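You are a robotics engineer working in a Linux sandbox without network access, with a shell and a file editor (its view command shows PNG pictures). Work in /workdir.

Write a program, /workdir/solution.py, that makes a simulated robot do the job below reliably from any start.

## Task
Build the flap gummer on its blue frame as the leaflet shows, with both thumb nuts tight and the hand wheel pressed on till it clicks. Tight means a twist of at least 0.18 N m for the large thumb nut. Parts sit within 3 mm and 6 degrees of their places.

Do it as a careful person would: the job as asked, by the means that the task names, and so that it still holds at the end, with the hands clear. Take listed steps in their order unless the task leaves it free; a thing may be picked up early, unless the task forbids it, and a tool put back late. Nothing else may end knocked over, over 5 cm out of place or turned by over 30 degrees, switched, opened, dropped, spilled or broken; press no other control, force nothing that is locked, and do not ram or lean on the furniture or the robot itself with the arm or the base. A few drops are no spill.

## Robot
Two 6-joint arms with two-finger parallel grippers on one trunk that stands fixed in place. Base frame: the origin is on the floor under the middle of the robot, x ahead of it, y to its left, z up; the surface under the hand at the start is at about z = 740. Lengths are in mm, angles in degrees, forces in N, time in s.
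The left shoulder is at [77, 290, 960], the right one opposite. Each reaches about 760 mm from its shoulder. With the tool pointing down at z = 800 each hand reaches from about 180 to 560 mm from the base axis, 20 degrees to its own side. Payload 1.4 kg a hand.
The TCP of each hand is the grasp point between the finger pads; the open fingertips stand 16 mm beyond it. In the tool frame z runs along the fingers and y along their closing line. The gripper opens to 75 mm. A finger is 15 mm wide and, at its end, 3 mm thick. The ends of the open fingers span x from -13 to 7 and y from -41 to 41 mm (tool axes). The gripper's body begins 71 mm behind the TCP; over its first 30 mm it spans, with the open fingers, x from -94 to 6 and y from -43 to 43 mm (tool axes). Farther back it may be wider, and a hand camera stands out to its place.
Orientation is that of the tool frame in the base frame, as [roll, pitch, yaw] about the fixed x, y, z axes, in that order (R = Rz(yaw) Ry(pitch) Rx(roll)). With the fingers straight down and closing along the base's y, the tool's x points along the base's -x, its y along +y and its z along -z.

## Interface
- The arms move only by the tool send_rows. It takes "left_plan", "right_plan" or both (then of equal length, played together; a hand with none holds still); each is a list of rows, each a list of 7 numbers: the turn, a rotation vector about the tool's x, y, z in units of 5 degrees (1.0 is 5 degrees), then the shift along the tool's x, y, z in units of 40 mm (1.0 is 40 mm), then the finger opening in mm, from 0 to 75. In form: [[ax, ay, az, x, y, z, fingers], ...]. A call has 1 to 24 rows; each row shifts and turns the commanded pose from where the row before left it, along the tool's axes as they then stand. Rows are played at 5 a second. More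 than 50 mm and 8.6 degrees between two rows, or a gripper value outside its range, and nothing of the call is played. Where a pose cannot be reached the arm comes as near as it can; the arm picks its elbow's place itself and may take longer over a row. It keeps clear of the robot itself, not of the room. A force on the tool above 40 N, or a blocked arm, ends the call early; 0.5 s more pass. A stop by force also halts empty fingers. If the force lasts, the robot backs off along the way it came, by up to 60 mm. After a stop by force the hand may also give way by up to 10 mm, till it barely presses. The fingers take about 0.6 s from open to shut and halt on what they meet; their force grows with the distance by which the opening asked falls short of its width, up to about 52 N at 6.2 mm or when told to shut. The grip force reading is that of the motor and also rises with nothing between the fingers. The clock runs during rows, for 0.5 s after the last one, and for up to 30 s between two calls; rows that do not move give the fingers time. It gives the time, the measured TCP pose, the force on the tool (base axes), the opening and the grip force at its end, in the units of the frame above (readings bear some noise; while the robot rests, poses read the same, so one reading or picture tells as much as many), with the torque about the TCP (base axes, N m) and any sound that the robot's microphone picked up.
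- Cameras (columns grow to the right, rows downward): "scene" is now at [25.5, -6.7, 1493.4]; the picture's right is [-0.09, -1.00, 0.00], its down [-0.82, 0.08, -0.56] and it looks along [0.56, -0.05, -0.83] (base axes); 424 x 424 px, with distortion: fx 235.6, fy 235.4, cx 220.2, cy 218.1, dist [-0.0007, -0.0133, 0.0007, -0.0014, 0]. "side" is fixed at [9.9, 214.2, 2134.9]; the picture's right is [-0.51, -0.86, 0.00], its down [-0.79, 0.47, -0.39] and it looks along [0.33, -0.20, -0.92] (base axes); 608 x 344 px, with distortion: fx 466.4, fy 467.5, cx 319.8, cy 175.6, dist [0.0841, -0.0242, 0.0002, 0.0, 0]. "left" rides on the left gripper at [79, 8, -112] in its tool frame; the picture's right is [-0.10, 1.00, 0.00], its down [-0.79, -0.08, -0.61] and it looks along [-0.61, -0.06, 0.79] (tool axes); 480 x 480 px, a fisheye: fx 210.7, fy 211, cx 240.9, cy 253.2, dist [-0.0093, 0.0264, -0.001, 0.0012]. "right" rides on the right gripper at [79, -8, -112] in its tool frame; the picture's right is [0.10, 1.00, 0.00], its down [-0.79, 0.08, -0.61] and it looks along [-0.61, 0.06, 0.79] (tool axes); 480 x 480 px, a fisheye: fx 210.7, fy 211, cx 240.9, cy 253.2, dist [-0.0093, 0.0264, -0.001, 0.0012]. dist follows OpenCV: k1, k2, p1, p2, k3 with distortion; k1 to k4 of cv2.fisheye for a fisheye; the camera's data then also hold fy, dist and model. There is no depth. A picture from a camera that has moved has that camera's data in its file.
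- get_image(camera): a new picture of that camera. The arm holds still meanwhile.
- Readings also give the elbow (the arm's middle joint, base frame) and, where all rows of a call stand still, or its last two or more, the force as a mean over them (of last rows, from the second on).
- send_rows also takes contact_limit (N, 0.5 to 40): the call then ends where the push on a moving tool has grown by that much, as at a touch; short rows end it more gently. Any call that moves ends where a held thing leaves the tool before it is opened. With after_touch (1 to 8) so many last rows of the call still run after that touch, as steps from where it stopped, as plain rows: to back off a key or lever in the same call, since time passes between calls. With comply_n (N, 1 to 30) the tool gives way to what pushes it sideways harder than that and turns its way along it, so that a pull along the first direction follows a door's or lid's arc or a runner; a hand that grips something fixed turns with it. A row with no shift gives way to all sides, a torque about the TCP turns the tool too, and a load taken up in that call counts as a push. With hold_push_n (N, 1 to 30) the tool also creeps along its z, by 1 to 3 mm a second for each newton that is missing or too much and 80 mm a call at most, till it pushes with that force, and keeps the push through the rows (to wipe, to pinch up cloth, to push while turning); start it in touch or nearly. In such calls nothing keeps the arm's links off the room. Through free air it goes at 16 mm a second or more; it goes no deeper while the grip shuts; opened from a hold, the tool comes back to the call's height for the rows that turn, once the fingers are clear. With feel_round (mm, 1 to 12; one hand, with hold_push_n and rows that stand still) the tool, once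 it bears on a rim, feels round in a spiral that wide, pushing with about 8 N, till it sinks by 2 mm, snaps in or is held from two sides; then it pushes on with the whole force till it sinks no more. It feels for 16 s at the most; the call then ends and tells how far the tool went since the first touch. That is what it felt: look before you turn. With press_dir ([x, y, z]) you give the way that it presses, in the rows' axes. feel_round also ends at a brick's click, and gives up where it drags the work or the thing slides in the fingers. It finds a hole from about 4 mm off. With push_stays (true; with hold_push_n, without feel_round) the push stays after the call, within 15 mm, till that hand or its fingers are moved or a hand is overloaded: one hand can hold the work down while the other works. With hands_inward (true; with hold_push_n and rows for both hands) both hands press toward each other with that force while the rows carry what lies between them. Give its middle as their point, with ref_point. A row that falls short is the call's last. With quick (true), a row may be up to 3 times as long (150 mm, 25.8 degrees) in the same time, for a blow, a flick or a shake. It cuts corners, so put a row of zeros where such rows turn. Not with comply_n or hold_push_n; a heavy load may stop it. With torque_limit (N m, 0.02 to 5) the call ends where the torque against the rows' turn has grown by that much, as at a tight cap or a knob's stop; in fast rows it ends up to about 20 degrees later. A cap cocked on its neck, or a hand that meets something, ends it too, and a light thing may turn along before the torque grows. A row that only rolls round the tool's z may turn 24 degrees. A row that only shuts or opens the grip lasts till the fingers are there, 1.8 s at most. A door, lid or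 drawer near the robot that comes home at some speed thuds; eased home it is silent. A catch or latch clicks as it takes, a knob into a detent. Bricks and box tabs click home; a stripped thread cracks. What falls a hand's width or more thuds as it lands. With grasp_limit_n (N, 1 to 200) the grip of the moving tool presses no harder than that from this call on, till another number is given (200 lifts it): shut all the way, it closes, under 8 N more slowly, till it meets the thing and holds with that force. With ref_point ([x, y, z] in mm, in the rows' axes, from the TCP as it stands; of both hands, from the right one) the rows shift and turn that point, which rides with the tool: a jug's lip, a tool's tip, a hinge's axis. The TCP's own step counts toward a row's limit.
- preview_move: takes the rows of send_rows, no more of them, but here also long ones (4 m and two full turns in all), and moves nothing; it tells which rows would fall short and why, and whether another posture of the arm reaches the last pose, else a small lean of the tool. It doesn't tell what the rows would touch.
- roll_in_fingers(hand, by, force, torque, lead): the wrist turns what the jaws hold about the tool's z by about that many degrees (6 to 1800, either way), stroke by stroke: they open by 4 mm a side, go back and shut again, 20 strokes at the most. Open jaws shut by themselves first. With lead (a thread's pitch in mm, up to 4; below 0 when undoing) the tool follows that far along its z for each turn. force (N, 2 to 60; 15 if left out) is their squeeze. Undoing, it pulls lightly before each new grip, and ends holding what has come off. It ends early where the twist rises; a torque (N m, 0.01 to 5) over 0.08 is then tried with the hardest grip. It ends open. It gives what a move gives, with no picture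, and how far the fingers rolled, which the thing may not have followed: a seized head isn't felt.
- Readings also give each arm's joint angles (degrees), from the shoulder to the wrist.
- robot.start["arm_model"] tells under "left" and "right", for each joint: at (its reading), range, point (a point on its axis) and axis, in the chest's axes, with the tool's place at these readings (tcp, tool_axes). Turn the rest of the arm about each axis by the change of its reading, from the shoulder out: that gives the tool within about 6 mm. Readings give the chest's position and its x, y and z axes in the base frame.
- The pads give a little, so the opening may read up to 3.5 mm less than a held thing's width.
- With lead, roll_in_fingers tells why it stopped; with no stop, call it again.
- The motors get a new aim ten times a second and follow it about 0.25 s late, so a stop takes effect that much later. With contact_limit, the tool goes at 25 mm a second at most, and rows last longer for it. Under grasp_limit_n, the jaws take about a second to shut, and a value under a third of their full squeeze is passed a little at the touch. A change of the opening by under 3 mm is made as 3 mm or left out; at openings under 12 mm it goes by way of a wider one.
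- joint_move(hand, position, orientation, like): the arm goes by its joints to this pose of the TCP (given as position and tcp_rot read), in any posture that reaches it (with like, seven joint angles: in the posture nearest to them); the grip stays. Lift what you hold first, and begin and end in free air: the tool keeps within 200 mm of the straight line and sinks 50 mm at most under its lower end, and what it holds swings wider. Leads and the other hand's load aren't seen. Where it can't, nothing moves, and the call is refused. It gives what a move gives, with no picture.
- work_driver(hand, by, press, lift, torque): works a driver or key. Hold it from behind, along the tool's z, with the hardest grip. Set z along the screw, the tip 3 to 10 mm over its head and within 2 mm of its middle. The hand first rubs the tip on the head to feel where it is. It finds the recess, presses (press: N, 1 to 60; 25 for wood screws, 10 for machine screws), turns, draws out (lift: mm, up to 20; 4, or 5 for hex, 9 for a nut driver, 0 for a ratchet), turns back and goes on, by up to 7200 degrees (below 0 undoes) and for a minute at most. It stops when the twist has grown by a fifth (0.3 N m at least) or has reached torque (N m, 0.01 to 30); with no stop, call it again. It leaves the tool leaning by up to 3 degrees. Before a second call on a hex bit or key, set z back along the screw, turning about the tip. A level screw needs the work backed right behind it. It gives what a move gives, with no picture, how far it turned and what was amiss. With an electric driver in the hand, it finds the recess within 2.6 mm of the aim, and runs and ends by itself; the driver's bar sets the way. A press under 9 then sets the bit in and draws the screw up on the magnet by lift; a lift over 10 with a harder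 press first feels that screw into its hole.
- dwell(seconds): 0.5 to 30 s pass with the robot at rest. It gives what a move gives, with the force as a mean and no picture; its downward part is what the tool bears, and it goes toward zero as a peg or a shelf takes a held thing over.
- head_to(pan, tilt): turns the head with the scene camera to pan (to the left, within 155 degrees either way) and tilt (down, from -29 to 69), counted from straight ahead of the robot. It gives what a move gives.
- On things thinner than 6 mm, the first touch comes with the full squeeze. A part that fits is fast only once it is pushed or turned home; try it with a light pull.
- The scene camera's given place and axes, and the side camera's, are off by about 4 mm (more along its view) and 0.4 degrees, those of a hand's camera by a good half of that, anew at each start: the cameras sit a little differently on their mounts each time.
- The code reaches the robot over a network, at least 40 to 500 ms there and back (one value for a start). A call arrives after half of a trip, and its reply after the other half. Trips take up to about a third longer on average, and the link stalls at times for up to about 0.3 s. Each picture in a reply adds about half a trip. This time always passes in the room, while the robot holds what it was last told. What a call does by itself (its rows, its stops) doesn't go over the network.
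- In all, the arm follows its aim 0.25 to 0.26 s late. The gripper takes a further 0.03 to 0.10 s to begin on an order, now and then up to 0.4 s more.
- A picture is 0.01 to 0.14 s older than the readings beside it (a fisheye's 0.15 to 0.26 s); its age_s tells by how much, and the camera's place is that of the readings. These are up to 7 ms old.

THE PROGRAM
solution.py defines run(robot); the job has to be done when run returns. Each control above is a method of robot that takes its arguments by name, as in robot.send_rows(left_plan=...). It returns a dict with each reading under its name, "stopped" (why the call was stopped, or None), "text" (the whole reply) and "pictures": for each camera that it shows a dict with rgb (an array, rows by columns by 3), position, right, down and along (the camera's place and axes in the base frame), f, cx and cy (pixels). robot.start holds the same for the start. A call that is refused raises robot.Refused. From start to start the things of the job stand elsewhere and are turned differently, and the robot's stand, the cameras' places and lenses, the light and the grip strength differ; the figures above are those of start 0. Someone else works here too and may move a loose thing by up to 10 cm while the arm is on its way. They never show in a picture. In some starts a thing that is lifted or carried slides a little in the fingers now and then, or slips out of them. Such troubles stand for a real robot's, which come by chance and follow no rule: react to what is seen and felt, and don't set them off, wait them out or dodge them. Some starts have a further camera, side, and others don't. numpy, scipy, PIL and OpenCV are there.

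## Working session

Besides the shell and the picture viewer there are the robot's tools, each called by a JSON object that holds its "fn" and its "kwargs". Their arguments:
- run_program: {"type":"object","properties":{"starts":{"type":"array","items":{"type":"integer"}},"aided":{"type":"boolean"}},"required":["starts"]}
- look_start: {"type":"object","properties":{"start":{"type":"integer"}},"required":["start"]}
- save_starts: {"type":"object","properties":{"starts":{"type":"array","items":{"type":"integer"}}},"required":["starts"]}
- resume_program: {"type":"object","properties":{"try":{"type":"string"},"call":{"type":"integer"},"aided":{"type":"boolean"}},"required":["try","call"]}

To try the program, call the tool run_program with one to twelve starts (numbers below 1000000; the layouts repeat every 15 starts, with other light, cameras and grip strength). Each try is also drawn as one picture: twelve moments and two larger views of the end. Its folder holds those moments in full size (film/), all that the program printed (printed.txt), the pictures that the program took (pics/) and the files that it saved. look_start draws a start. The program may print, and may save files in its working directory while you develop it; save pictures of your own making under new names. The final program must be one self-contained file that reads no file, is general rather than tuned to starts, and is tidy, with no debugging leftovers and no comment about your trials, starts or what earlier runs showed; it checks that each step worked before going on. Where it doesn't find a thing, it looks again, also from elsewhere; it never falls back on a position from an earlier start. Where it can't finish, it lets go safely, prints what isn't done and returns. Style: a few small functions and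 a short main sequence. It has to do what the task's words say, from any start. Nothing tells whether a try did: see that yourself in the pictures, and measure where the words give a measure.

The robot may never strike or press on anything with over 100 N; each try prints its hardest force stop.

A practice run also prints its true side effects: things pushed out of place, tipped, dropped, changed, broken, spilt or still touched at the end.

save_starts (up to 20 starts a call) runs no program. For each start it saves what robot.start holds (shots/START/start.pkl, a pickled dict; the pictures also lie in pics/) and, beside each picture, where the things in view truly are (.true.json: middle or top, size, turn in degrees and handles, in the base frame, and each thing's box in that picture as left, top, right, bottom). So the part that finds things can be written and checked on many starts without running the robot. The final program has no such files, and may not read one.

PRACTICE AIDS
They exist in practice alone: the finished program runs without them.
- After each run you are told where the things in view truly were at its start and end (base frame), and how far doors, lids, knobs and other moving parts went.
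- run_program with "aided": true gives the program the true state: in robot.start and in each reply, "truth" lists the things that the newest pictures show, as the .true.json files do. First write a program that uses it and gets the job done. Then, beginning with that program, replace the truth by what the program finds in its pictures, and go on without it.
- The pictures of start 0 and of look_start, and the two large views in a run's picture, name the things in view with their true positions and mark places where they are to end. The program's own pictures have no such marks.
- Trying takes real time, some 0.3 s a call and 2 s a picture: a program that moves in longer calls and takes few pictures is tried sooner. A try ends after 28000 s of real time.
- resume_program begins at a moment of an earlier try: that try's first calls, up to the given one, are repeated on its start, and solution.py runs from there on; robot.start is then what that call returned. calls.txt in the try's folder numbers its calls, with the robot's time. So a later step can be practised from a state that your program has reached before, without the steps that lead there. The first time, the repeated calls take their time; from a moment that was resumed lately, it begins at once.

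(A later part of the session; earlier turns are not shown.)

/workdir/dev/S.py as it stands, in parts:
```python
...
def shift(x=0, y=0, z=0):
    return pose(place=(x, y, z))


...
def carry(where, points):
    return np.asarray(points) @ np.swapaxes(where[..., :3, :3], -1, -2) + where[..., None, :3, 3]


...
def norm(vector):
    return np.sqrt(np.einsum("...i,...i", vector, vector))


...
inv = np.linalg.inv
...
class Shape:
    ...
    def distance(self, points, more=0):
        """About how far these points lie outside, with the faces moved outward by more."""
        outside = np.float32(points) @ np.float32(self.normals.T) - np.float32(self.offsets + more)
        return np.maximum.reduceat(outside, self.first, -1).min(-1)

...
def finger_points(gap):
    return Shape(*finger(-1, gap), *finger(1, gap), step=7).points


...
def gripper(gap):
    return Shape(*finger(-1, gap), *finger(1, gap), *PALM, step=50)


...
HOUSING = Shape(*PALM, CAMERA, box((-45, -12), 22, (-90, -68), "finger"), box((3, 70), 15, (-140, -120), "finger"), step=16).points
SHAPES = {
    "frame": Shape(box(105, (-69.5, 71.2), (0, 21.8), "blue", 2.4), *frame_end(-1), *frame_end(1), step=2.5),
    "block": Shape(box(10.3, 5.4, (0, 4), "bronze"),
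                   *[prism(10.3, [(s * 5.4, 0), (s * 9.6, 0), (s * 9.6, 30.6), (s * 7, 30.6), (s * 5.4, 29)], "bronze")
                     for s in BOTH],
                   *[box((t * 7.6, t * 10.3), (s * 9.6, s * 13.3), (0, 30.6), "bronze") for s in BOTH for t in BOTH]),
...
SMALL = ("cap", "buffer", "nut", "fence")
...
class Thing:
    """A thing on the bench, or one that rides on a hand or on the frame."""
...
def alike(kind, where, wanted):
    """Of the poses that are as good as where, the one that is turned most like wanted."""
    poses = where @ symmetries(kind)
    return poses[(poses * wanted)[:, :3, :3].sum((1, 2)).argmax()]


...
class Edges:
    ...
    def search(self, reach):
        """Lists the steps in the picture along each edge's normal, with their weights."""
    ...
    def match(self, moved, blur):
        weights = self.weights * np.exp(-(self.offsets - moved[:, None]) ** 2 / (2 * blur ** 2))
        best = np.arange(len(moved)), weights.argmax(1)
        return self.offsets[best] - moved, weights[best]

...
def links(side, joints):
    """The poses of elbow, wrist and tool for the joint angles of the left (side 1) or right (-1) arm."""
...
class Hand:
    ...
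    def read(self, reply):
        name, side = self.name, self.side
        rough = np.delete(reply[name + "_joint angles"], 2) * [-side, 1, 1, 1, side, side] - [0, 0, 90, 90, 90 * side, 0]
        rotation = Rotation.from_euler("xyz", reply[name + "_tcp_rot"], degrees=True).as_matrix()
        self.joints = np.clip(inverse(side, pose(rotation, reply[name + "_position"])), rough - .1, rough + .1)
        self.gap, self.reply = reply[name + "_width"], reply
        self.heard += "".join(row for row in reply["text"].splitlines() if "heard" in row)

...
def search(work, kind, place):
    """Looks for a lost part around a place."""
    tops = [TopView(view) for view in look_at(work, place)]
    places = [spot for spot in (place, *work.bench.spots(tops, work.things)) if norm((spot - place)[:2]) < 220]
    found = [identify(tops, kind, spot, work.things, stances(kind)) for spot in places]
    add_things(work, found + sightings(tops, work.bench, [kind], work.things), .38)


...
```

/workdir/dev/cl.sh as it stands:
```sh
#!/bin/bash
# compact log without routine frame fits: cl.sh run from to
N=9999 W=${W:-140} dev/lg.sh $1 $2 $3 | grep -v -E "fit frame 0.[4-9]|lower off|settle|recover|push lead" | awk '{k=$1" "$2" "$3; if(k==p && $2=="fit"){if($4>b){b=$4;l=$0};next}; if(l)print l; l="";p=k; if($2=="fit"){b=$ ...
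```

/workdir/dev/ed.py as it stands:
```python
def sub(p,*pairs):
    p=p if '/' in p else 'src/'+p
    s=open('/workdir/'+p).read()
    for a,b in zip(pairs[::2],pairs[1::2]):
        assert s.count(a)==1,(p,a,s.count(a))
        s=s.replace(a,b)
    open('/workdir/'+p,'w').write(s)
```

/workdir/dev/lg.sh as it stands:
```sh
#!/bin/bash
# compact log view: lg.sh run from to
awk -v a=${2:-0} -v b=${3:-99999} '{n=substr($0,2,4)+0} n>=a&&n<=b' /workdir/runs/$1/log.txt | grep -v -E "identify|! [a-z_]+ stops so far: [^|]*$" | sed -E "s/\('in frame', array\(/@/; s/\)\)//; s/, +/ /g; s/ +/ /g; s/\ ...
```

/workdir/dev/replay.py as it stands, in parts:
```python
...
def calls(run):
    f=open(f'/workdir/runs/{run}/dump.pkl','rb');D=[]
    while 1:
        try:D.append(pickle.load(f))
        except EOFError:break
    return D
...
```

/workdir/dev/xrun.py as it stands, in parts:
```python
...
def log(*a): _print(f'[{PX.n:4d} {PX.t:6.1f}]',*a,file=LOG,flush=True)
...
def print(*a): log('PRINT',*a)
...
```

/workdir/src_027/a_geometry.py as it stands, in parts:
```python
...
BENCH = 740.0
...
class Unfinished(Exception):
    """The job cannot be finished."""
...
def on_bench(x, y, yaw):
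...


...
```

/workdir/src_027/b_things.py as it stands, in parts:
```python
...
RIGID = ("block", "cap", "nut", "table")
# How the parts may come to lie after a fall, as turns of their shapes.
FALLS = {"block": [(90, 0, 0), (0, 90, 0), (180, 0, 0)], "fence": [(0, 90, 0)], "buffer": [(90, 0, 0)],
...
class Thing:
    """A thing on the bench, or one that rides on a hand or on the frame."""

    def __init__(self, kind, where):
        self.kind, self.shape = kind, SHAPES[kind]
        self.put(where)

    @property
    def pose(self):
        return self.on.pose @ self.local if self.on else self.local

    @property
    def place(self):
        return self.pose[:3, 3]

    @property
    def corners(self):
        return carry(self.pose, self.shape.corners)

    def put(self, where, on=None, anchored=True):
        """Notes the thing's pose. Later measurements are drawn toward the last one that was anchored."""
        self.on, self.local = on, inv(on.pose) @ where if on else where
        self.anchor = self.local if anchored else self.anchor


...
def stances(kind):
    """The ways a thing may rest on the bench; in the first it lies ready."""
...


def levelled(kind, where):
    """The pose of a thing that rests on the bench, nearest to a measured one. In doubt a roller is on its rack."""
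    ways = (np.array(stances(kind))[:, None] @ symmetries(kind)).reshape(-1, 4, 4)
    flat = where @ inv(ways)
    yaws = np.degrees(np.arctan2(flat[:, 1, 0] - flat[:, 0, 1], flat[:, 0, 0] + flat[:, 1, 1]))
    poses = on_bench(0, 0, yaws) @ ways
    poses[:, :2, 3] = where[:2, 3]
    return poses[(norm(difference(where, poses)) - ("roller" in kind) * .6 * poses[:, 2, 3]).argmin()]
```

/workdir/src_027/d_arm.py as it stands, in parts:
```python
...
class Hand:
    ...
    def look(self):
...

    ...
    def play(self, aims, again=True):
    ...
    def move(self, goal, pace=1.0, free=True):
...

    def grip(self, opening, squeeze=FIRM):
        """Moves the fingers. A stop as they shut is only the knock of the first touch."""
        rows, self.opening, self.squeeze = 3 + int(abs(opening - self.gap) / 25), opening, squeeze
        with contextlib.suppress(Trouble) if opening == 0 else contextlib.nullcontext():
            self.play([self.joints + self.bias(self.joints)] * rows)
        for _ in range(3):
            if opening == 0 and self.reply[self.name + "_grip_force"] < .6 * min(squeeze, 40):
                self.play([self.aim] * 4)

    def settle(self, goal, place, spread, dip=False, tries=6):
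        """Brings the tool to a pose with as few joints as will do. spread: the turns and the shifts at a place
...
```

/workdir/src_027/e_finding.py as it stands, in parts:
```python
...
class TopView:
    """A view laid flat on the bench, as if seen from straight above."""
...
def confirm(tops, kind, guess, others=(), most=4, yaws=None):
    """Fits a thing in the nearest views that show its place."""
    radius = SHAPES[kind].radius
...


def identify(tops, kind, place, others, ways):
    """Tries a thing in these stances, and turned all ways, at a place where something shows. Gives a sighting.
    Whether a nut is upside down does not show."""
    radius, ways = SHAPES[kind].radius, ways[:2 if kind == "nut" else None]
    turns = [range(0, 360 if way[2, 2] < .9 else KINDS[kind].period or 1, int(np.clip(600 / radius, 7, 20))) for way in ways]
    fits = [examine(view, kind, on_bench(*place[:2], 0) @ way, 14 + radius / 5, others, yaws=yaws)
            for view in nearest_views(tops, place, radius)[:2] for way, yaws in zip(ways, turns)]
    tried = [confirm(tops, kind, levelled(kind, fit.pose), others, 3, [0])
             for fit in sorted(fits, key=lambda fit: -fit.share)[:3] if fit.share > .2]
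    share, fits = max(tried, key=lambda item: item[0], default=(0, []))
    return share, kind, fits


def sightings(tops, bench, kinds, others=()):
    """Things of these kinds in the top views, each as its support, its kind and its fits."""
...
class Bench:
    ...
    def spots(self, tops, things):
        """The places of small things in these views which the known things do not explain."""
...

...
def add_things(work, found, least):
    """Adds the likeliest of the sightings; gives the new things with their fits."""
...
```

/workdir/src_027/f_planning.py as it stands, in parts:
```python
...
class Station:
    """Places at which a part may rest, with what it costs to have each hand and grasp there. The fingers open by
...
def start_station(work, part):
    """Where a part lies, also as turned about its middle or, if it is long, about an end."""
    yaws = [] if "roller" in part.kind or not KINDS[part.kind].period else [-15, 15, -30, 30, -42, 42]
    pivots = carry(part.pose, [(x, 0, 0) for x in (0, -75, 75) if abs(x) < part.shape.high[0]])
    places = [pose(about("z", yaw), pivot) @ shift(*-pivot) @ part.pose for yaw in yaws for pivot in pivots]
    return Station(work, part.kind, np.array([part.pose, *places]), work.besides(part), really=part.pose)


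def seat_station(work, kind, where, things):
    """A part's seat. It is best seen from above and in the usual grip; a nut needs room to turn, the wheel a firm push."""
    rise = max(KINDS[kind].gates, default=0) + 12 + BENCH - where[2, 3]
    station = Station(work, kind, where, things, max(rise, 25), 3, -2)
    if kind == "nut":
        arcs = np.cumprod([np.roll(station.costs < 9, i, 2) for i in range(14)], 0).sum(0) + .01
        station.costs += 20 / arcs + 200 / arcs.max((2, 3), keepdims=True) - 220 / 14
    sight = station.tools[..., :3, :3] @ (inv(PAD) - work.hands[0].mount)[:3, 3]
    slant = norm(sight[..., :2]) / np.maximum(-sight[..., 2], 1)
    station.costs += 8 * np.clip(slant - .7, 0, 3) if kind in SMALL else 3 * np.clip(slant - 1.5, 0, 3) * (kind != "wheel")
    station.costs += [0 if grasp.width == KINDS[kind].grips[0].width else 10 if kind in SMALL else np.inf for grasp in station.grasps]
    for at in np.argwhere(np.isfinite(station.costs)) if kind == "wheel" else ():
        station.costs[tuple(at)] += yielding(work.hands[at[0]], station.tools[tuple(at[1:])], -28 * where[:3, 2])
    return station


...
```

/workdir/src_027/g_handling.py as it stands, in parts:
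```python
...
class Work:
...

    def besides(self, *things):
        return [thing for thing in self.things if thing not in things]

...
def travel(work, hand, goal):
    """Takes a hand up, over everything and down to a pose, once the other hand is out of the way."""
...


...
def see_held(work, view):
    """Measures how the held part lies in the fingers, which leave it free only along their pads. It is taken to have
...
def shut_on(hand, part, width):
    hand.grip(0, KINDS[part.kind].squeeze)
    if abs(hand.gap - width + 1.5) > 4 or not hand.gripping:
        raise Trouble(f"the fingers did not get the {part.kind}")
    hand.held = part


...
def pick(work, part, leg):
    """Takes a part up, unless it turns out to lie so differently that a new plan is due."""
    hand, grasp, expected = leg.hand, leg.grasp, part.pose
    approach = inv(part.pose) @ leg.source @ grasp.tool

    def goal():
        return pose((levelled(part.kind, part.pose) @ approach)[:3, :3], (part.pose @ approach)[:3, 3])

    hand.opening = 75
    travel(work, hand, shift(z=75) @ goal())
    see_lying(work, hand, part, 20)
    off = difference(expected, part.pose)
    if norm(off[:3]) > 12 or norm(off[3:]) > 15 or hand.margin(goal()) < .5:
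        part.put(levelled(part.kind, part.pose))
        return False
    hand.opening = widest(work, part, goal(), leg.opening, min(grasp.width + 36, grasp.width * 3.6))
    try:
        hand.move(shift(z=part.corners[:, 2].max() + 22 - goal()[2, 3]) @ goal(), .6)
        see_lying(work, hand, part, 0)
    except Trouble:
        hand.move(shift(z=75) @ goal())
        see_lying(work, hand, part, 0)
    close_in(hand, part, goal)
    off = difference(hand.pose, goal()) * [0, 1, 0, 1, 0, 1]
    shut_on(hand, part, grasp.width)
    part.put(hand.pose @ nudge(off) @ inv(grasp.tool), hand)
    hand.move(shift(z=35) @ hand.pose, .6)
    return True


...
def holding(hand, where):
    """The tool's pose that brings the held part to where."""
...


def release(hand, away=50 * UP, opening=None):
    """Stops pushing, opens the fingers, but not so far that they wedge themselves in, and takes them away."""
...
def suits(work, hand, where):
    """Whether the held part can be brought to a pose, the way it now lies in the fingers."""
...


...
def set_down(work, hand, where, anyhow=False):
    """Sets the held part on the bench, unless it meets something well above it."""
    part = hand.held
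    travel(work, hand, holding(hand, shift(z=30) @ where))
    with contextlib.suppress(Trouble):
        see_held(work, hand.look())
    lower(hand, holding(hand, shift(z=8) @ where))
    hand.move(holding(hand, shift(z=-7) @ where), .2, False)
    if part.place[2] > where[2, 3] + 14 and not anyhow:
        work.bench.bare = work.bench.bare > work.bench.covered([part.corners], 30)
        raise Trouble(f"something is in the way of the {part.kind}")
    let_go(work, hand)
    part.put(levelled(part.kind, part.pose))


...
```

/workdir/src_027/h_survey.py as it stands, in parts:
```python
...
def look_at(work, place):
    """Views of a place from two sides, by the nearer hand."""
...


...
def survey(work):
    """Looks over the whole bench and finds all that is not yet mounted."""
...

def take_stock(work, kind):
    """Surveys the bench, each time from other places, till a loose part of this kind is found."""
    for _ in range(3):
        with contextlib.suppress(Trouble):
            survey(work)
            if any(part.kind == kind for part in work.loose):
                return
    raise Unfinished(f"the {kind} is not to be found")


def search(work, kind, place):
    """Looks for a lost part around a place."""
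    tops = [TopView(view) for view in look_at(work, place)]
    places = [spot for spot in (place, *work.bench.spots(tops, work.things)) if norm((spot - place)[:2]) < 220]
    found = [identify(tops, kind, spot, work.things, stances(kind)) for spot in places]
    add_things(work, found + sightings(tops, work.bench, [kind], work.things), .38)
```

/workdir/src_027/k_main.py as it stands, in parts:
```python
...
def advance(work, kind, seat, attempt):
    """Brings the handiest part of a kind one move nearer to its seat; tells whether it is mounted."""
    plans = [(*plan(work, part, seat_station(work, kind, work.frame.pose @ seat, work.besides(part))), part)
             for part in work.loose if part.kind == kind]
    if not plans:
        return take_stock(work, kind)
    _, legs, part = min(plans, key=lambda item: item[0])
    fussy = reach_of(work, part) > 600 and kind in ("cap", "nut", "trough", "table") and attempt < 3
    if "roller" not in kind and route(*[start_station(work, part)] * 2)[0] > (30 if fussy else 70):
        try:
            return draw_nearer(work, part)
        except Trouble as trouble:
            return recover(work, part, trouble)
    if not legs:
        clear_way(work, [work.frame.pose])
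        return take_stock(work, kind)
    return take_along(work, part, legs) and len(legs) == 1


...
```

View /tmp/o.png

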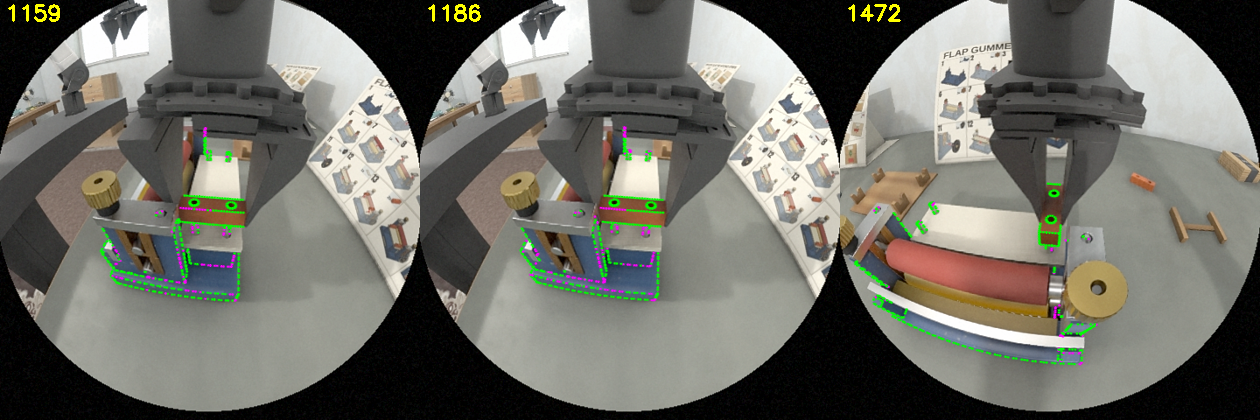

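```bash
cd /workdir; for a in "101 694 712" "106 536 552"; do set -- $a; echo == $1; N=16 W=190 dev/cl.sh 027_start$1 $2 $3; done; grep -n "force on the tool" runs/027_start104/log.txt | cut -c1-120; N=999 W=150 dev/cl.sh 027_start104 600 760 | grep -E "plan|PRINT|see_mounted|CHECK|stopped"
```

```text
== 101
695 fit buffer 0.83 moved [1.1 0 0 -1.7 -0.7 1] z 1.0 
697 fit buffer 0.72 moved [0.1 0.1 0 0.3 0.1 1] z 2.0 
700 dip 13.3 went 5.0 F [-0.9 1.4 5.1]
700 along sight -1.8
702 ! send_rows stopped in row 4: the force on the tool passed its limit at 40 N 
703 PRINT Trying again since the right arm was stopped: stopped in row 4: the force on the tool passed its limit at 40 N 
704 grip 0/11 -> 14.7 10.1 z 23.7 F [0.0 1.2 0.6]
705 grip 35/200 -> 34.6 0.1 z 23.7 F [0.8 -0.4 -0.4]
712 search 21 missing [] offsets [-0.5 -0.7 0.1 1.9 1.2 0.2] [-1.3 0 0.1 2.8 2.4 0.1] 
712 plan buffer 15.7 r w18 t20 c0 [485 -282]>[444 68] q[55 54 -35 -28 -21 109] 
712 plan buffer 15.8 r w18 t20 c0 [350 -482]>[444 68] q[55 54 -35 -28 -21 109] 
== 106
542 fit wiper 0.66 moved [0 0 -0.1 -0.1 0 0.2] @[-0.8 0.3 0.1 1 51.5 69.1] 
545 ! send_rows stopped in row 7: the force on the tool passed its limit at 40 N 
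546 PRINT Trying again since the right arm was stopped: stopped in row 7: the force on the tool passed its limit at 40 N 
551 fit wiper 0.84 moved [-0.1 0.1 -0.1 -0.1 0 0.2] @[-1.3 0.6 -30.5 -649.9 19.8 26] 
48:[ 147  333.8]    ! send_rows stopped in row 5 (right hand): the force on the tool passed its limit at 40 N (the readi
49:[ 148  334.8] drag TROUBLE the right arm was stopped: stopped in row 5 (right hand): the force on the tool passed its
608 plan buffer 12.9 r w18 t0 c0 [416 -548]>[434 -189] q[16 39 -14 -29 1 -10] 
716 PRINT Trying again since the buffer does not go in.
726 plan buffer 13.2 r w18 t10 c0 [419 -547]>[433 -194] q[6 27 6 -38 11 -91] 
758 see_mounted [0 0 0 0.2 -1.2 -1.3] 
758 CHECKPOINT 12
758 plan nut 13.0 r w25 t10 c0 [416 -474]>[427 -11] q[40 48 -33 -27 7 40] 
758 plan nut 20.3 r w25 t30 c0 [491 -675]>[427 -11] q[24 53 -31 -21 30 -77] 
```

```bash
cd /workdir; cat > /tmp/pk.py <<'E'
import re,glob,collections
from show import *
res=collections.defaultdict(list)
for d in sorted(glob.glob('runs/02[5-7]_start*')):
    run=os.path.basename(d)
    fits={}
    for x in calls(run):
        if x[0]=='fit' and x[7]=='frame':
            eye=(links(1 if x[2]=='left' else -1,x[3]+x[5])[2]@x[6])[:3,3];fits[x[1]]=carry(inv(x[9]),eye)[0]
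    kind=None;dips=0;eye=None
    for l in open(d+'/log.txt'):
        m=re.match(r'\[ *(\d+) +[\d.]+\] +(.*)',l)
        if not m: continue
        n,t=int(m[1]),m[2]
        if t.startswith('pick True'): dips=0;eye=None
        if t.startswith('fit ') and 'in frame' in t and eye is None or t.startswith('fit ') and 'in frame' in t and dips==0:
            kind=t.split()[1];p=np.array([float(v) for v in re.search(r'array\(\[(.*?)\]',t)[1].split(',')])[3:]
        if t.startswith('fit frame') and dips==0 and n in fits: eye=fits[n]
        if t.startswith('dip '): dips+=1
        if t.startswith('enter') and kind in SMALL and eye is not None:
            v=eye-p;a=np.degrees(np.arctan2(v[1],v[0]*np.sign(p[0])));sl=norm(v[:2])/v[2]
            res[kind,int(round(a/45))*45%360].append(dips if 'TROUBLE' not in t else 99);dips=0;eye=None
for k in sorted(res): print(k,sorted(res[k]))
E
./py /tmp/pk.py
```

```text
('buffer', 0) [1, 1, 1, 5]
('buffer', 45) [1, 1, 1, 1, 1, 2, 2, 7, 7]
('buffer', 90) [1, 1, 1, 1, 1, 1, 1, 1, 1, 1, 1, 2, 2, 2, 2, 2, 2, 7]
('buffer', 135) [1, 1]
('buffer', 180) [1, 1, 2]
('buffer', 225) [1, 1, 1]
('buffer', 270) [1, 1, 1, 1, 1, 1, 2, 2, 2, 99]
('buffer', 315) [1, 1, 1, 1, 1, 1, 1, 1, 1, 2, 2, 3]
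('cap', 0) [1, 1, 1, 1, 1, 1, 1, 1, 1, 1, 1, 1, 1, 1, 1, 1, 1, 1, 1, 1, 1, 1, 1, 1, 1, 1, 1, 1, 1, 1, 1, 1, 1, 1, 1, 1, 1, 1, 1, 1, 1, 1, 1, 1, 1, 1, 1, 1, 1, 1, 1, 1, 1, 1, 1, 1, 1, 1, 1, 1, 1, 1, 1, 1, 1, 1, 1, 1, 1, 1, 2, 2, 2, 2, 3, 4, 5]
('cap', 45) [2]
('cap', 180) [1, 1, 1, 1, 1, 1, 1, 1, 1, 1, 1, 1, 1, 1, 1, 1, 1, 1, 1, 1, 1, 1, 1, 1, 1, 1, 1, 1, 1, 1, 1, 1, 1, 1, 1, 1, 1, 1, 1, 2]
('fence', 0) [1, 1, 1, 1, 1, 1, 1, 1, 1, 1, 1, 1, 1, 1, 1, 1, 1, 1, 1, 1, 1, 1, 1, 1, 1, 1, 1, 1, 1, 1, 1, 1, 1, 1, 1, 1, 1, 1, 1, 1, 1, 1, 1, 2, 2, 2, 4, 10, 99, 99, 99, 99, 99, 99, 99, 99]
('fence', 90) [1, 3]
('fence', 180) [1, 10, 99]
('fence', 270) [1]
('nut', 0) [1, 1, 1, 1, 1, 1, 1, 1, 2]
('nut', 45) [1, 1, 1, 1, 1, 2]
('nut', 90) [3]
('nut', 135) [1, 1, 1, 1, 1, 1, 1, 1]
('nut', 180) [1, 1, 1, 1, 1, 1, 1, 1, 2, 3]
('nut', 225) [1, 1, 1, 1, 1, 1, 3]
('nut', 270) [1, 1, 1, 1, 2]
('nut', 315) [1, 1, 1, 1, 1, 1, 1, 1, 1, 1, 1, 1, 1, 1, 2]
```

```bash
cd /workdir; grep -c "enter TROUBLE the fence" runs/02[5-7]_start*/log.txt | grep -v ":0"; for r in $(grep -l "enter TROUBLE the fence" runs/02[5-7]_start*/log.txt); do n=$(grep -m1 "enter TROUBLE the fence" $r | cut -c2-5); run=$(basename $(dirname $r)); echo == $run $n; N=999 W=200 dev/lg.sh $run $((n-130)) $n | grep -E "^[0-9]+ plan" | tail -2 | cut -c1-100;  N=999 W=200 dev/lg.sh $run $((n-30)) $n | grep -E "fit fence|dip" | sed -E 's/moved \[[^]]*\]//' | tail -5; done
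```

```text
runs/025_start70/log.txt:3
runs/026_start65/log.txt:1
runs/027_start100/log.txt:3
runs/027_start106/log.txt:1
runs/027_start108/log.txt:1
== 025_start70 1378
1271 plan fence 19.7 r w51.6 t10 c0 [543 -455]>[442 30] q[40 63 -46 -20 7 46] 
1271 plan fence 29.8 r w51.6 t40 c0 [647 -194]>[348 -592] q[-35 44 12 -57 -41 -84] || r w51.6 t10 c0
1366 fit fence 0.69  @[0.3 -1.1 0.9 -62.8 -37.4 90.8] TRUE [-60.5 -37.5] foot 90 tilt 2
1367 dip 20.0 went 5.4 F [1.5 1.7 4.9]
1369 fit fence 0.76  @[-0.6 -0.4 0 -63.4 -39.3 99.3] TRUE [-63.3 -40.7] foot 101 tilt 1
1376 fit fence 0.76  @[-0.3 0.1 -0.7 -66.9 -39 102.6] TRUE [-65.4 -38.8] foot 103 tilt 0
1378 dip 31.2 went 18.3 F [-4.9 -3.2 -0.7]
== 026_start65 1508
1390 plan fence 23.1 r w14 t20 c0 [364 -224]>[444 -368] q[-6 40 14 -57 -19 -82] || r w51.6 t0 c0 [44
1390 plan fence 19.2 r w51.6 t10 c0 [560 -406]>[515 -135] q[21 56 -34 -22 12 88] 
1496 dip 21.7 went 12.3 F [-6.3 -1.6 -0.5]
1498 fit fence 0.73  @[0.4 0.1 0.1 -65.8 -36 81.7] TRUE [-65.9 -36.9] foot 82 tilt 1
1502 dip 10.7 went 1.2 F [-3.8 -0.6 0.7]
1504 fit fence 0.81  @[-1.2 0 0.1 -65.3 -37.8 104.7] TRUE [-65.5 -36] foot 106 tilt 2
1508 dip 37.6 went 24.7 F [2.2 1.4 3.2]
== 027_start100 1215
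1102 plan fence 18.5 r w51.6 t10 c0 [543 -455]>[460 -20] q[34 56 -35 -25 8 54] 
1102 plan fence 28.7 r w51.6 t40 c0 [648 -193]>[440 -388] q[-26 41 19 -61 39 84] || r w51.6 t10 c0 [
1204 fit fence 0.76  @[-0.5 0.2 0 -66.2 -38.8 91.8] 
1208 dip 21.4 went 9.7 F [-4.9 -2.6 2.3]
1210 fit fence 0.71  @[-0.3 0.2 -0.3 -67.9 -39.4 92.5] 
1212 fit fence 0.71  @[-0.6 0.7 0.4 -68.4 -40.6 94] 
1215 dip 22.2 went 9.1 F [-1.7 -0.7 3.0]
== 027_start106 1324
1312 fit fence 0.67  @[0.7 -0.3 -0.3 -64.2 -36 90.5] 
1313 dip 20.2 went 6.4 F [0.4 0.1 3.7]
1315 fit fence 0.70  @[-0.1 0.5 -0.2 -66.4 -38.8 88.7] 
1321 fit fence 0.71  @[-0.3 0.4 0.9 -66.6 -40.6 88] 
1324 dip 18.1 went 5.2 F [-0.7 -0.1 3.1]
== 027_start108 1136
1131 fit fence 0.09  @[-1.4 0 0.9 66.6 -39 104.1] 
1136 fit fence 0.22  @[0.1 0 0.1 57.1 -37.6 92] 
1136 fit fence 0.22  @[0.2 0.1 0.1 57 -37.6 92] 
1136 fit fence 0.15  @[0.2 -0.3 0.1 61.3 -38.2 92] 
1136 fit fence 0.20  @[0.1 0 0.1 57.6 -37.5 91.8] 
```

```bash
cd /workdir; cat > /tmp/fc.py <<'E'
import re,glob,collections
from show import *
import S
np.set_printoptions(precision=1,suppress=True,linewidth=200)
for d in sorted(glob.glob('runs/02[5-7]_start*')):
    run=os.path.basename(d);fits={};fr={}
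    for x in calls(run):
        if x[0]=='fit' and x[7]=='fence': fits[x[1]]=x
    dips=0;first=None
    for l in open(d+'/log.txt'):
        m=re.match(r'\[ *(\d+) +[\d.]+\] +(.*)',l)
        if not m: continue
        n,t=int(m[1]),m[2]
        if t.startswith('pick True'): dips=0;first=None
        if t.startswith('fit fence') and 'in frame' in t and dips==0: first=n
        if t.startswith('dip '): dips+=1
        if t.startswith('enter') and first in fits:
            x=fits[first];side=1 if x[2]=='left' else -1;tool=links(side,x[3]+x[5])[2];things=[Thing(k,p) for k,p in x[12]]
            F=next(t for t in things if t.kind=='frame').pose;rel=inv(F)@x[9];s=np.sign(rel[0,3])
            seat=alike('fence',F@shift(s*66,-37.1,69.8),x[9]);T=seat@inv(x[9])@tool
            pts=np.vstack([finger_points(round(x[4])),HOUSING]);out={}
            for t_ in things:
                if t_.kind in('cap','nut','red roller','frame','block'):
                    c=t_.shape.distance(carry(inv(t_.pose),carry(T,pts)),0).min();c2=gripper(round(x[4])).distance(carry(inv(T),t_.corners)).min()
                    out[t_.kind]=round(float(min(out.get(t_.kind,99),c,c2)),1)
            z=(inv(F)@T)[:3,2]
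            if dips>3 or x[4]>30 and np.random.rand()<.3: print(run,'dips',dips if 'TROUBLE' not in t else 99,'gap %.0f'%x[4],'lean out %.0f'%np.degrees(-z[0]*s),'tcp',((inv(F)@T)[:3,3]-[s*66,-37.1,69.8])*[s,1,1],'cap',out['cap'],'nut',out.get('nut'),'red',out['red roller'],'frame',out['frame'],'side',s)
            dips=0;first=None
E
./py /tmp/fc.py | sort -k3 -n
```

```text
025_start29 dips 1 gap 51 lean out -1 tcp [ 3.  -0.1 18.2] cap 4.8 nut 9.8 red 6.5 frame 7.9 side 1.0
025_start53 dips 1 gap 51 lean out 0 tcp [ 2.9  0.1 18.5] cap 4.6 nut 9.3 red 6.3 frame 8.2 side -1.0
025_start70 dips 1 gap 52 lean out -1 tcp [ 1.7  0.1 18.2] cap 5.9 nut 9.0 red 5.8 frame 7.9 side 1.0
025_start71 dips 1 gap 51 lean out -0 tcp [ 0.2 -0.1 18.3] cap 7.7 nut 10.6 red 6.5 frame 7.9 side 1.0
026_start62 dips 1 gap 51 lean out -0 tcp [ 1.3 -0.3 18.5] cap 6.5 nut 10.5 red 6.8 frame 8.1 side -1.0
026_start62 dips 1 gap 51 lean out -10 tcp [ 0.5  0.  18.6] cap 9.2 nut 11.9 red 5.6 frame 7.8 side 1.0
026_start66 dips 1 gap 52 lean out -11 tcp [ 1.   0.  18.8] cap 9.1 nut 13.0 red 5.0 frame 7.9 side -1.0
026_start67 dips 1 gap 51 lean out -0 tcp [ 2.6  0.  18.4] cap 4.9 nut 9.4 red 6.4 frame 8.1 side -1.0
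026_start68 dips 1 gap 52 lean out -0 tcp [ 2.  -0.2 18.3] cap 5.5 nut 9.3 red 6.1 frame 8.1 side 1.0
026_start69 dips 1 gap 51 lean out -10 tcp [-0.5  0.1 18.7] cap 9.9 nut 11.8 red 5.5 frame 7.8 side -1.0
027_start100 dips 1 gap 51 lean out -0 tcp [ 2.9 -0.3 18.1] cap 4.6 nut 9.5 red 6.6 frame 7.8 side 1.0
027_start101 dips 1 gap 51 lean out -10 tcp [ 1.9 -0.  18.7] cap 7.9 nut 11.8 red 5.6 frame 7.3 side -1.0
027_start102 dips 1 gap 51 lean out -9 tcp [-1.3  0.  18.8] cap 10.6 nut 12.1 red 5.7 frame 7.9 side 1.0
027_start104 dips 1 gap 52 lean out -0 tcp [ 1.2 -0.  18.2] cap 6.4 nut 9.2 red 5.9 frame 8.0 side -1.0
025_start61 dips 2 gap 51 lean out 0 tcp [ 1.9 -0.2 18.4] cap 5.6 nut 9.9 red 6.6 frame 8.1 side -1.0
027_start103 dips 2 gap 52 lean out 0 tcp [ 1.9 -0.  18.1] cap 5.4 nut 9.1 red 5.9 frame 7.9 side -1.0
026_start63 dips 4 gap 51 lean out 10 tcp [ 3.9 -0.  18.9] cap -0.9 nut 5.2 red 6.6 frame 4.3 side -1.0
027_start106 dips 10 gap 52 lean out 0 tcp [ 2.2  0.  18.1] cap 5.1 nut 8.9 red 5.9 frame 7.9 side -1.0
027_start108 dips 10 gap 51 lean out -29 tcp [-4.2  0.  18.8] cap -0.4 nut 13.0 red 5.8 frame 4.3 side 1.0
025_start70 dips 99 gap 51 lean out 10 tcp [ 3.3  0.1 18.9] cap -0.2 nut 5.9 red 6.4 frame 5.0 side -1.0
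025_start70 dips 99 gap 51 lean out 10 tcp [ 3.8  0.1 18.9] cap -0.7 nut 5.6 red 6.4 frame 4.5 side -1.0
025_start70 dips 99 gap 51 lean out 10 tcp [ 3.8  0.1 18.9] cap -0.7 nut 5.6 red 6.5 frame 4.5 side -1.0
026_start65 dips 99 gap 52 lean out 11 tcp [ 3.  -0.2 19.1] cap -0.3 nut 5.5 red 6.3 frame 4.9 side -1.0
027_start100 dips 99 gap 51 lean out 10 tcp [ 4.6 -0.1 18.7] cap -1.6 nut 5.5 red 6.7 frame 3.6 side -1.0
027_start100 dips 99 gap 51 lean out 11 tcp [ 4.6 -0.1 18.7] cap -1.7 nut 5.6 red 6.7 frame 3.6 side -1.0
027_start100 dips 99 gap 51 lean out 11 tcp [ 4.7 -0.1 18.9] cap -1.8 nut 5.6 red 6.8 frame 3.5 side -1.0
027_start106 dips 99 gap 51 lean out 10 tcp [ 3.9 -0.  19. ] cap -1.0 nut 5.3 red 6.6 frame 4.3 side -1.0
027_start108 dips 99 gap 51 lean out -30 tcp [-1.6 -0.4 22. ] cap -2.2 nut 13.8 red 7.2 frame 2.8 side 1.0
```

```bash
cd /workdir; cat > /tmp/dr.py <<'E'
import re,glob,collections
from show import *
np.set_printoptions(precision=0,suppress=True,linewidth=200)
for d in sorted(glob.glob('runs/02[3-7]_start*')):
    run=os.path.basename(d);ev=[];L=open(d+'/log.txt').read().split('\n');kind='?';pk=0
    for l in L:
        m=re.match(r'\[ *(\d+) +([\d.]+)\] +(.*)',l)
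        if not m: continue
        n,t=int(m[1]),m[3]
        if t.startswith('fit ') and not t.startswith('fit frame'): kind=t.split()[1]
        if t.startswith('grip 0/'): pk=(n,float(m[2]))
        if 'left the tool' in t and t.startswith('!'): ev.append((n,kind,n-pk[0],float(m[2])-pk[1]))
    if not ev: continue
    C={x[1]:x for x in calls(run) if x[0]=='call'};Fr=[(x[1],x[9]) for x in calls(run) if x[0]=='fit' and x[7]=='frame']
    out=[]
    for n,kind,dn,dt in ev:
        x=C[n];h='left' if 'left_plan' in x[3] else 'right'
        if C[n+1][4][h+'_width']>3 and C[n+1][4][h+'_grip_force']>4: continue
        p=np.array(x[4][h+'_position']);F=min(Fr,key=lambda f:abs(f[0]-n))[1]
        out.append(f'{n} {kind} +{dn} {dt:.0f}s z{p[2]-740:.0f} F{carry(inv(F),p)[0][:2]}')
    if out: print(run,'; '.join(out))
E
./py /tmp/dr.py
```

```text
023_start48 142 block +2 4s z196 F[-124.  154.]; 936 nut +2 6s z142 F[-76.  18.]; 1108 nut +2 10s z143 F[105.   8.]; 1119 nut +2 10s z142 F[106.   7.]; 1139 nut +2 10s z143 F[105.   8.]; 1150 nut +2 10s z143 F[106.   8.]; 1161 nut +2 10s z142 F[106.   7.]; 1172 nut +1 6s z142 F[64. 11.]; 1182 nut +2 10s z143 F[105.   8.]; 1204 nut +1 5s z142 F[70.  5.]
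023_start56 1240 nut +2 7s z145 F[76. 64.]; 1253 nut +2 6s z146 F[71. 60.]; 1266 nut +2 7s z145 F[75. 64.]; 1279 nut +2 6s z146 F[71. 60.]
023_start57 985 nut +4 15s z143 F[-59.  37.]; 997 nut +2 8s z143 F[-85.  68.]; 1020 nut +3 11s z142 F[-71.  65.]; 1031 nut +1 7s z142 F[-68.  61.]; 1042 nut +3 11s z142 F[-72.  65.]; 1054 nut +2 9s z142 F[-56.  39.]; 1065 nut +3 11s z142 F[-71.  64.]
023_start58 161 block +7 18s z101 F[94. 63.]; 384 block +1 2s z63 F[377.  62.]; 518 brass +2 5s z206 F[271. -68.]; 1111 nut +2 5s z88 F[-215. -183.]; 1131 nut +2 5s z71 F[-176. -127.]; 1151 nut +1 2s z52 F[-233. -115.]
024_start29 106 block +1 2s z68 F[  32. -142.]; 244 block +2 5s z197 F[ 189. -124.]; 950 nut +13 28s z173 F[-115.   46.]; 1827 nut +1 6s z141 F[64. 22.]; 1885 nut +2 6s z148 F[70. 73.]; 1899 nut +2 6s z149 F[69. 70.]; 1924 nut +2 9s z144 F[47. 55.]
024_start46 952 nut +2 8s z134 F[-110.   48.]; 972 nut +1 7s z137 F[-117.   37.]; 973 nut +2 8s z321 F[-565.  250.]
024_start47 1023 nut +2 8s z149 F[136.  21.]
024_start53 277 brass +1 2s z80 F[-266.  118.]; 1977 nut +2 6s z191 F[-135.   -2.]
024_start57 1182 nut +1 6s z137 F[-89.  21.]; 1193 nut +2 7s z139 F[-72.  70.]; 1204 nut +2 9s z140 F[-58.  56.]; 1233 nut +1 7s z135 F[-97.  23.]
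025_start19 219 block +1 2s z70 F[514. -77.]; 444 wiper +1 2s z58 F[-362.  -28.]; 1064 nut +2 7s z144 F[80. 70.]
025_start48 766 nut +2 5s z192 F[-237.  101.]
025_start58 284 block +1 2s z60 F[406. -43.]
025_start66 146 buffer +3 11s z45 F[ 308. -136.]; 349 brass +1 2s z87 F[-298.  187.]; 520 red +2 8s z205 F[-94. 126.]; 940 nut +2 5s z80 F[486.  60.]
025_start71 726 nut +2 4s z174 F[-205.  -28.]
026_start63 901 nut +2 6s z144 F[75.  6.]
026_start65 828 nut +2 6s z142 F[-78.   9.]
026_start66 290 trough +1 2s z58 F[-305.   63.]
026_start68 885 nut +3 9s z142 F[96. 60.]; 896 nut +2 7s z142 F[85. 59.]
026_start69 396 block +1 2s z66 F[-94. 144.]
026_start84 269 brass +2 5s z186 F[-153.  -59.]
027_start103 140 block +1 2s z66 F[-48. 262.]
027_start105 217 trough +6 14s z94 F[61. 30.]
027_start107 356 block +1 2s z70 F[-328.  -10.]; 663 cap +2 7s z102 F[-398. -137.]
```

```bash
cd /workdir; python3 - <<'E'
import re,glob
for f in sorted(glob.glob('runs/02[67]_start*/log.txt')):
    out=[]
    for l in open(f):
        m=re.match(r'\[ *(\d+) .*grip (\d+)/\d+ -> ([\d.]+)',l)
        if m and int(m[2])>0 and abs(float(m[3])-int(m[2]))>1.2: out.append((int(m[1]),int(m[2]),float(m[3])))
    if out: print(f.split('/')[1],out[:8])
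E
sed -n '/^SHAPES/,$p' src/b_shapes.py | head -24; grep -n "release(" src/*.py
```

```text
026_start60 [(491, 41, 36.9)]
027_start105 [(450, 39, 36.6), (565, 20, 0.0), (571, 75, 0.0), (577, 75, 0.0), (578, 20, 0.0)]
SHAPES = {
    "frame": Shape(box(105, (-69.5, 71.2), (0, 21.8), "blue", 2.4), *frame_end(-1), *frame_end(1), step=2.5),
    "block": Shape(box(10.3, 5.4, (0, 4), "bronze"),
                   *[prism(10.3, [(s * 5.4, 0), (s * 9.6, 0), (s * 9.6, 30.6), (s * 7, 30.6), (s * 5.4, 29)], "bronze")
                     for s in BOTH],
                   *[box((t * 7.6, t * 10.3), (s * 9.6, s * 13.3), (0, 30.6), "bronze") for s in BOTH for t in BOTH]),
    "trough": Shape(box(74.5, 23.5, (0, 1.5), "steel"), *[box(75.8, (s * 23.5, s * 25), (0, 22.8), "steel") for s in BOTH],
                    *[box((s * 74.3, s * 75.8), 23.5, (0, 22.8), "steel") for s in BOTH]),
    "brass roller": Shape(axle(69, 17, "brass"), axle(78.2, 7.6), axle(102.8, 4.9), axle((102, 106), 7.3),
                          axle((106, 119), 3.7)),
    "red roller": Shape(axle(69, 13.9, "red"), axle(78.2, 7.6), axle(102.8, 4.9)),
    "wiper": Shape(box(100, 4.05, (0, 22), "steel"), box(81.5, (-20.25, -4.05), (5, 6.6), "yellow")),
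    "cap": Shape(box(11, 28.9, (0, 8.4), "steel"), hole(0, -20, 8.4, 3.35), hole(0, 20, 8.4, 3.35)),
    "buffer": Shape(peg(0, 0, (0, 9.3), 9, "black"), peg(0, 0, (9, 9.4), 3.3, "steel")),
    "nut": Shape(peg(0, 0, (0, 12.1), 12.5, "brass"), hole(0, 0, 12.1, 2.95), hole(0, 0, .2, 2.95)),
    "wheel": Shape(peg(0, 0, (15, 23), 27, "black"), peg(0, 0, (0, 15), 9, "black"), peg(0, 0, (22, 23.2), 6, "brass")),
    "table": Shape(box(79.9, 28, (0, 5.8), "cream"), *[hole(s * 66, t * 14, 5.8, 3.4) for s in BOTH for t in BOTH]),
    "fence": Shape(box(7, 25.8, (0, 15.6), "orange"), hole(0, -14, 15.6, 3.4), hole(0, 14, 15.6, 3.4)),
    "mount": Shape(box((-60, 183), 435, (0, 160), "black"), step=20),
    "rest": Shape(*[box((s * 42, s * 54), 37, (0, 14), "wood") for s in BOTH]),
    "rack": Shape(box(100, 74.5, (0, 3.6), "wood"),
                  *[box((s * 83.5, s * 93.5), (y + t * 5, y + t * 15), (3.6, 29), "wood")
                    for s in BOTH for t in BOTH for y in (-40, 40)]),
}
src/g_handling.py:248:    release(hand)
src/g_handling.py:258:def release(hand, away=50 * UP, opening=None):
src/g_handling.py:271:    release(hand, away, widest(work, part, hand.pose, hand.gap + (5 if "roller" in part.kind else 8), hand.gap + 22))
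src/g_handling.py:424:            release(hand)
src/i_frame.py:161:        release(hand, 70 * UP)
src/j_fasten.py:62:            return release(hand)
src/j_fasten.py:85:        release(work.mishap())
src/k_main.py:18:    release(hand)
src/k_main.py:79:            release(hand)
```

```bash
cd /workdir; sed -n 1,22p dev/show.py | cut -c1-220; cat dev/ck.py | cut -c1-200 | head -14
```

```text
# show.py RUN n... : overlays of the fits at these calls -> /tmp/o.png ; env C=0 no crop, K=kind
from replay import *
import sys,json,os
def looks(run):
    D=calls(run);pics=sorted((f for f in glob.glob(f'/workdir/runs/{run}/pics/*.png') if not os.path.basename(f).startswith('000')),key=lambda f:int(os.path.basename(f).split('_')[0]))
    L=[d for d in D if d[0]=='look'];pics=pics[len(pics)-len(L):] if len(pics)>len(L) else pics
    return D,{l[1]:(l,p) for l,p in zip(L,pics)}
def mkview(l,p,H={}):
    c=json.load(open(p[:-4]+'.json'));c['rgb']=cv2.imread(p)[...,::-1];c.setdefault('f',c.get('fx'));h=fake(l[2],l[6]);h.joints,h.gap,h.offsets=l[3:6];return View(c,h)
if __name__=='__main__':
    D,L=looks(sys.argv[1]);ims=[];size=int(os.environ.get('S',480))
    for n in map(int,sys.argv[2:]):
        n=max(k for k in L if k<=n);v=mkview(*L[n]);F={d[7]:d for d in sorted((d for d in D if d[0]=='fit' and d[1]==n and d[7]==os.environ.get('K',d[7])),key=lambda d:d[10])}
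        im=overlay(v,[(SHAPES[k],d[9],[Thing(*t) for t in d[12]]) for k,d in F.items()],size/480,os.environ.get('C','1')=='1',size).copy();cv2.putText(im,str(n),(5,20),0,.7,(255,255,0),2);ims.append(im)
    save('/tmp/o.png',grid(ims,int(os.environ.get('G',3))))
from off import *
import os
import gzip
def load_ck(name):
    st=pickle.load(gzip.open(f'/workdir/data/ck/{name}.pkl','rb'))
    w=Work.__new__(Work);w.hands=[];w.things=[];w.mishaps=[];w.tours=1;w.__dict__.update(st['more']);w.bench=Bench.__new__(Bench);w.bench.__dict__=st['bench']
    for d in st['hands']:
        h=Hand.__new__(Hand);h.__dict__.update(d);h.held=None;w.hands.append(h)
    for k,local,on in st['things']:
        t=Thing(k,local);w.things.append(t);w.frame=w.things[0]
        if on: t.on=w.frame
    w.fitted=[t for t in w.things if t.on is w.frame]
    for k in('lost','doubted'): w.__dict__.setdefault(k,[])
    return w
```

```bash
cd /workdir; cat > /tmp/e1.py <<'E'
from ed import sub
sub('b_things.py',
'''        self.kind, self.shape = kind, SHAPES[kind]
''','''        self.kind, self.shape, self.floor = kind, SHAPES[kind], floor
''',
'''    """A thing on the bench, or one that rides on a hand or on the frame."""

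    def __init__(self, kind, where):''','''    """A thing on the bench or on a floor above it, or one that rides on a hand or on the frame."""

    def __init__(self, kind, where, floor=0):''',
'''def levelled(kind, where):
    """The pose of a thing that rests on the bench, nearest to a measured one. In doubt a roller is on its rack."""''',
'''def levelled(kind, where, floor=0):
    """The pose of a thing at rest that is nearest to a measured one. In doubt a roller is on its rack."""''',
'''    poses = on_bench(0, 0, yaws) @ ways
''','''    poses = shift(z=floor) @ on_bench(0, 0, yaws) @ ways
''',
'''# How the parts may come to lie''','''# Things whose first solid is a plate, on which a part may land.
PLATES = ("table", "trough", "rack", "frame")
# How the parts may come to lie''')
sub('e_finding.py',
'def identify(tops, kind, place, others, ways):','def identify(tops, kind, place, others, ways, floor=0):',
'on_bench(*place[:2], 0) @ way, 14','shift(*place[:2], BENCH + floor) @ way, 14',
'tried = [confirm(tops, kind, levelled(kind, fit.pose), others, 3, [0])','tried = [confirm(tops, kind, levelled(kind, fit.pose, floor), others, 3, [0])')
sub('h_survey.py',
'''def take_stock(work, kind):
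    """Surveys the bench, each time from other places, till a loose part of this kind is found."""
    for _ in range(3):
        with contextlib.suppress(Trouble):
            survey(work)
            if any(part.kind == kind for part in work.loose):
                return
    raise Unfinished(f"the {kind} is not to be found")


def search(work, kind, place):
    """Looks for a lost part around a place."""
    tops = [TopView(view) for view in look_at(work, place)]
    places = [spot for spot in (place, *work.bench.spots(tops, work.things)) if norm((spot - place)[:2]) < 220]
    found = [identify(tops, kind, spot, work.things, stances(kind)) for spot in places]
    add_things(work, found + sightings(tops, work.bench, [kind], work.things), .38)
''','''def search_plates(work, tops, kind, place):
    """Looks for a small part that may have landed on some other thing near a place."""
    grid, best = np.mgrid[-96:97:32, -64:65:32].reshape(2, -1).T, (.5, None)
    for thing in [thing for thing in work.things if thing.kind in PLATES]:
        plate = thing.shape.solids[0].corners.max(0)
        for spot in carry(thing.pose, np.insert(grid[(np.abs(grid) < plate[:2]).all(1)] * 1.0, 2, plate[2], 1)):
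            if norm((spot - place)[:2]) < 150:
                share, _, fits = identify(tops, kind, spot, work.things, stances(kind), floor := spot[2] - BENCH)
                if share > best[0]:
                    best = share, Thing(kind, levelled(kind, fits[0].pose, floor), floor)
    work.things += filter(None, best[1:])


def search(work, kind, place):
    """Looks for a lost part around a place."""
    tops = [TopView(view) for view in look_at(work, place)]
    places = [spot for spot in (place, *work.bench.spots(tops, work.things)) if norm((spot - place)[:2]) < 220]
    found = [identify(tops, kind, spot, work.things, stances(kind)) for spot in places]
    if not add_things(work, found + sightings(tops, work.bench, [kind], work.things), .38) and SHAPES[kind].radius < 45:
        search_plates(work, tops, kind, place)


def take_stock(work, kind):
    """Surveys the bench, each time from other places, till a loose part of this kind is found."""
    for _ in range(3):
        with contextlib.suppress(Trouble):
            survey(work)
            for place in [thing.place for thing in work.things if thing.kind in PLATES and work.doubted]:
                if not work.ready(kind):
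                    search(work, kind, place)
            if work.ready(kind):
                return
    raise Unfinished(f"the {kind} is not to be found")
''')
sub('f_planning.py',
'''    """Where a part lies, also as turned about its middle or, if it is long, about an end."""
''','''    """Where a part lies, also as turned about its middle or, if it is long, about an end. The fingers may come
    down to what it has landed on."""
    things = [Thing(thing.kind, shift(z=-4 * bool(part.floor)) @ thing.pose) for thing in work.besides(part)]
''',
'np.array([part.pose, *places]), work.besides(part), really','np.array([part.pose, *places]), things, really',
'station = Station(work, kind, where, things, max(rise, 25), 3, -2)','station = Station(work, kind, where, things, max(rise, 25), 3, 1.5 if kind == "fence" else -2)')
sub('g_handling.py',
'''    def besides(self, *things):''','''    def ready(self, kind):
        return [part for part in self.loose if part.kind == kind]

    def besides(self, *things):''',
'''        part.put(levelled(part.kind, part.pose))
        return False
''','''        part.put(levelled(part.kind, part.pose, part.floor))
        return False
''',
'''    hand.held = part
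''','''    hand.held, part.floor = part, 0
''',
'''    part.put(levelled(part.kind, part.pose))
    release(hand)
    hand.grip(75)
''','''    part.put(levelled(part.kind, part.pose))
    part.floor, hand.lead = 0, np.zeros(6)
    hand.move(shift(z=50) @ hand.pose, .3, False)
    hand.grip(75)
''',
'''    """Sets the held part on the bench, unless it meets something well above it."""
    part = hand.held
    travel(work, hand, holding(hand, shift(z=30) @ where))
    with contextlib.suppress(Trouble):
        see_held(work, hand.look())
''','''    """Sets the held part on the bench, unless it meets something well above it. If it has tilted in the fingers
    and the hand has no room to right it, it is set down on an edge."""
    part, tool = hand.held, holding(hand, where)
    travel(work, hand, shift(z=30) @ tool)
    with contextlib.suppress(Trouble):
        see_held(work, hand.look())
    lows = [carry(way, part.shape.corners)[:, 2].min() for way in (where, tool @ part.local)]
    tilted = shift(z=lows[0] - lows[1]) @ tool @ part.local
    where = next((way for way in (where, tilted) if suits(work, hand, way)), where)
''')
sub('k_main.py',
'''             for part in work.loose if part.kind == kind]''','''             for part in work.ready(kind)]''',
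'''    _, legs, part = min(plans, key=lambda item: item[0])''','''    _, legs, part = min(plans, key=lambda item: (not item[2].floor, item[0]))''')
sub('d_arm.py',
'''        for _ in range(3):
            if opening == 0 and self.reply[self.name + "_grip_force"] < .6 * min(squeeze, 40):
                self.play([self.aim] * 4)
''','''        for _ in range(3):
            if opening == 0 and self.reply[self.name + "_grip_force"] < .6 * min(squeeze, 40):
                with contextlib.suppress(Trouble):
                    self.play([self.aim] * 4)
''')
E
./py /tmp/e1.py && dev/mk.sh; grep -n "def on_bench" -A3 src/a_geometry.py; grep -n "^def shift" -A3 src/a_geometry.py
```

```text
51:def on_bench(x, y, yaw):
52-    return pose(about("z", yaw), np.stack(np.broadcast_arrays(x, y, BENCH), -1))
53-
54-
47:def shift(x=0, y=0, z=0):
48-    return pose(place=(x, y, z))
49-
50-
```

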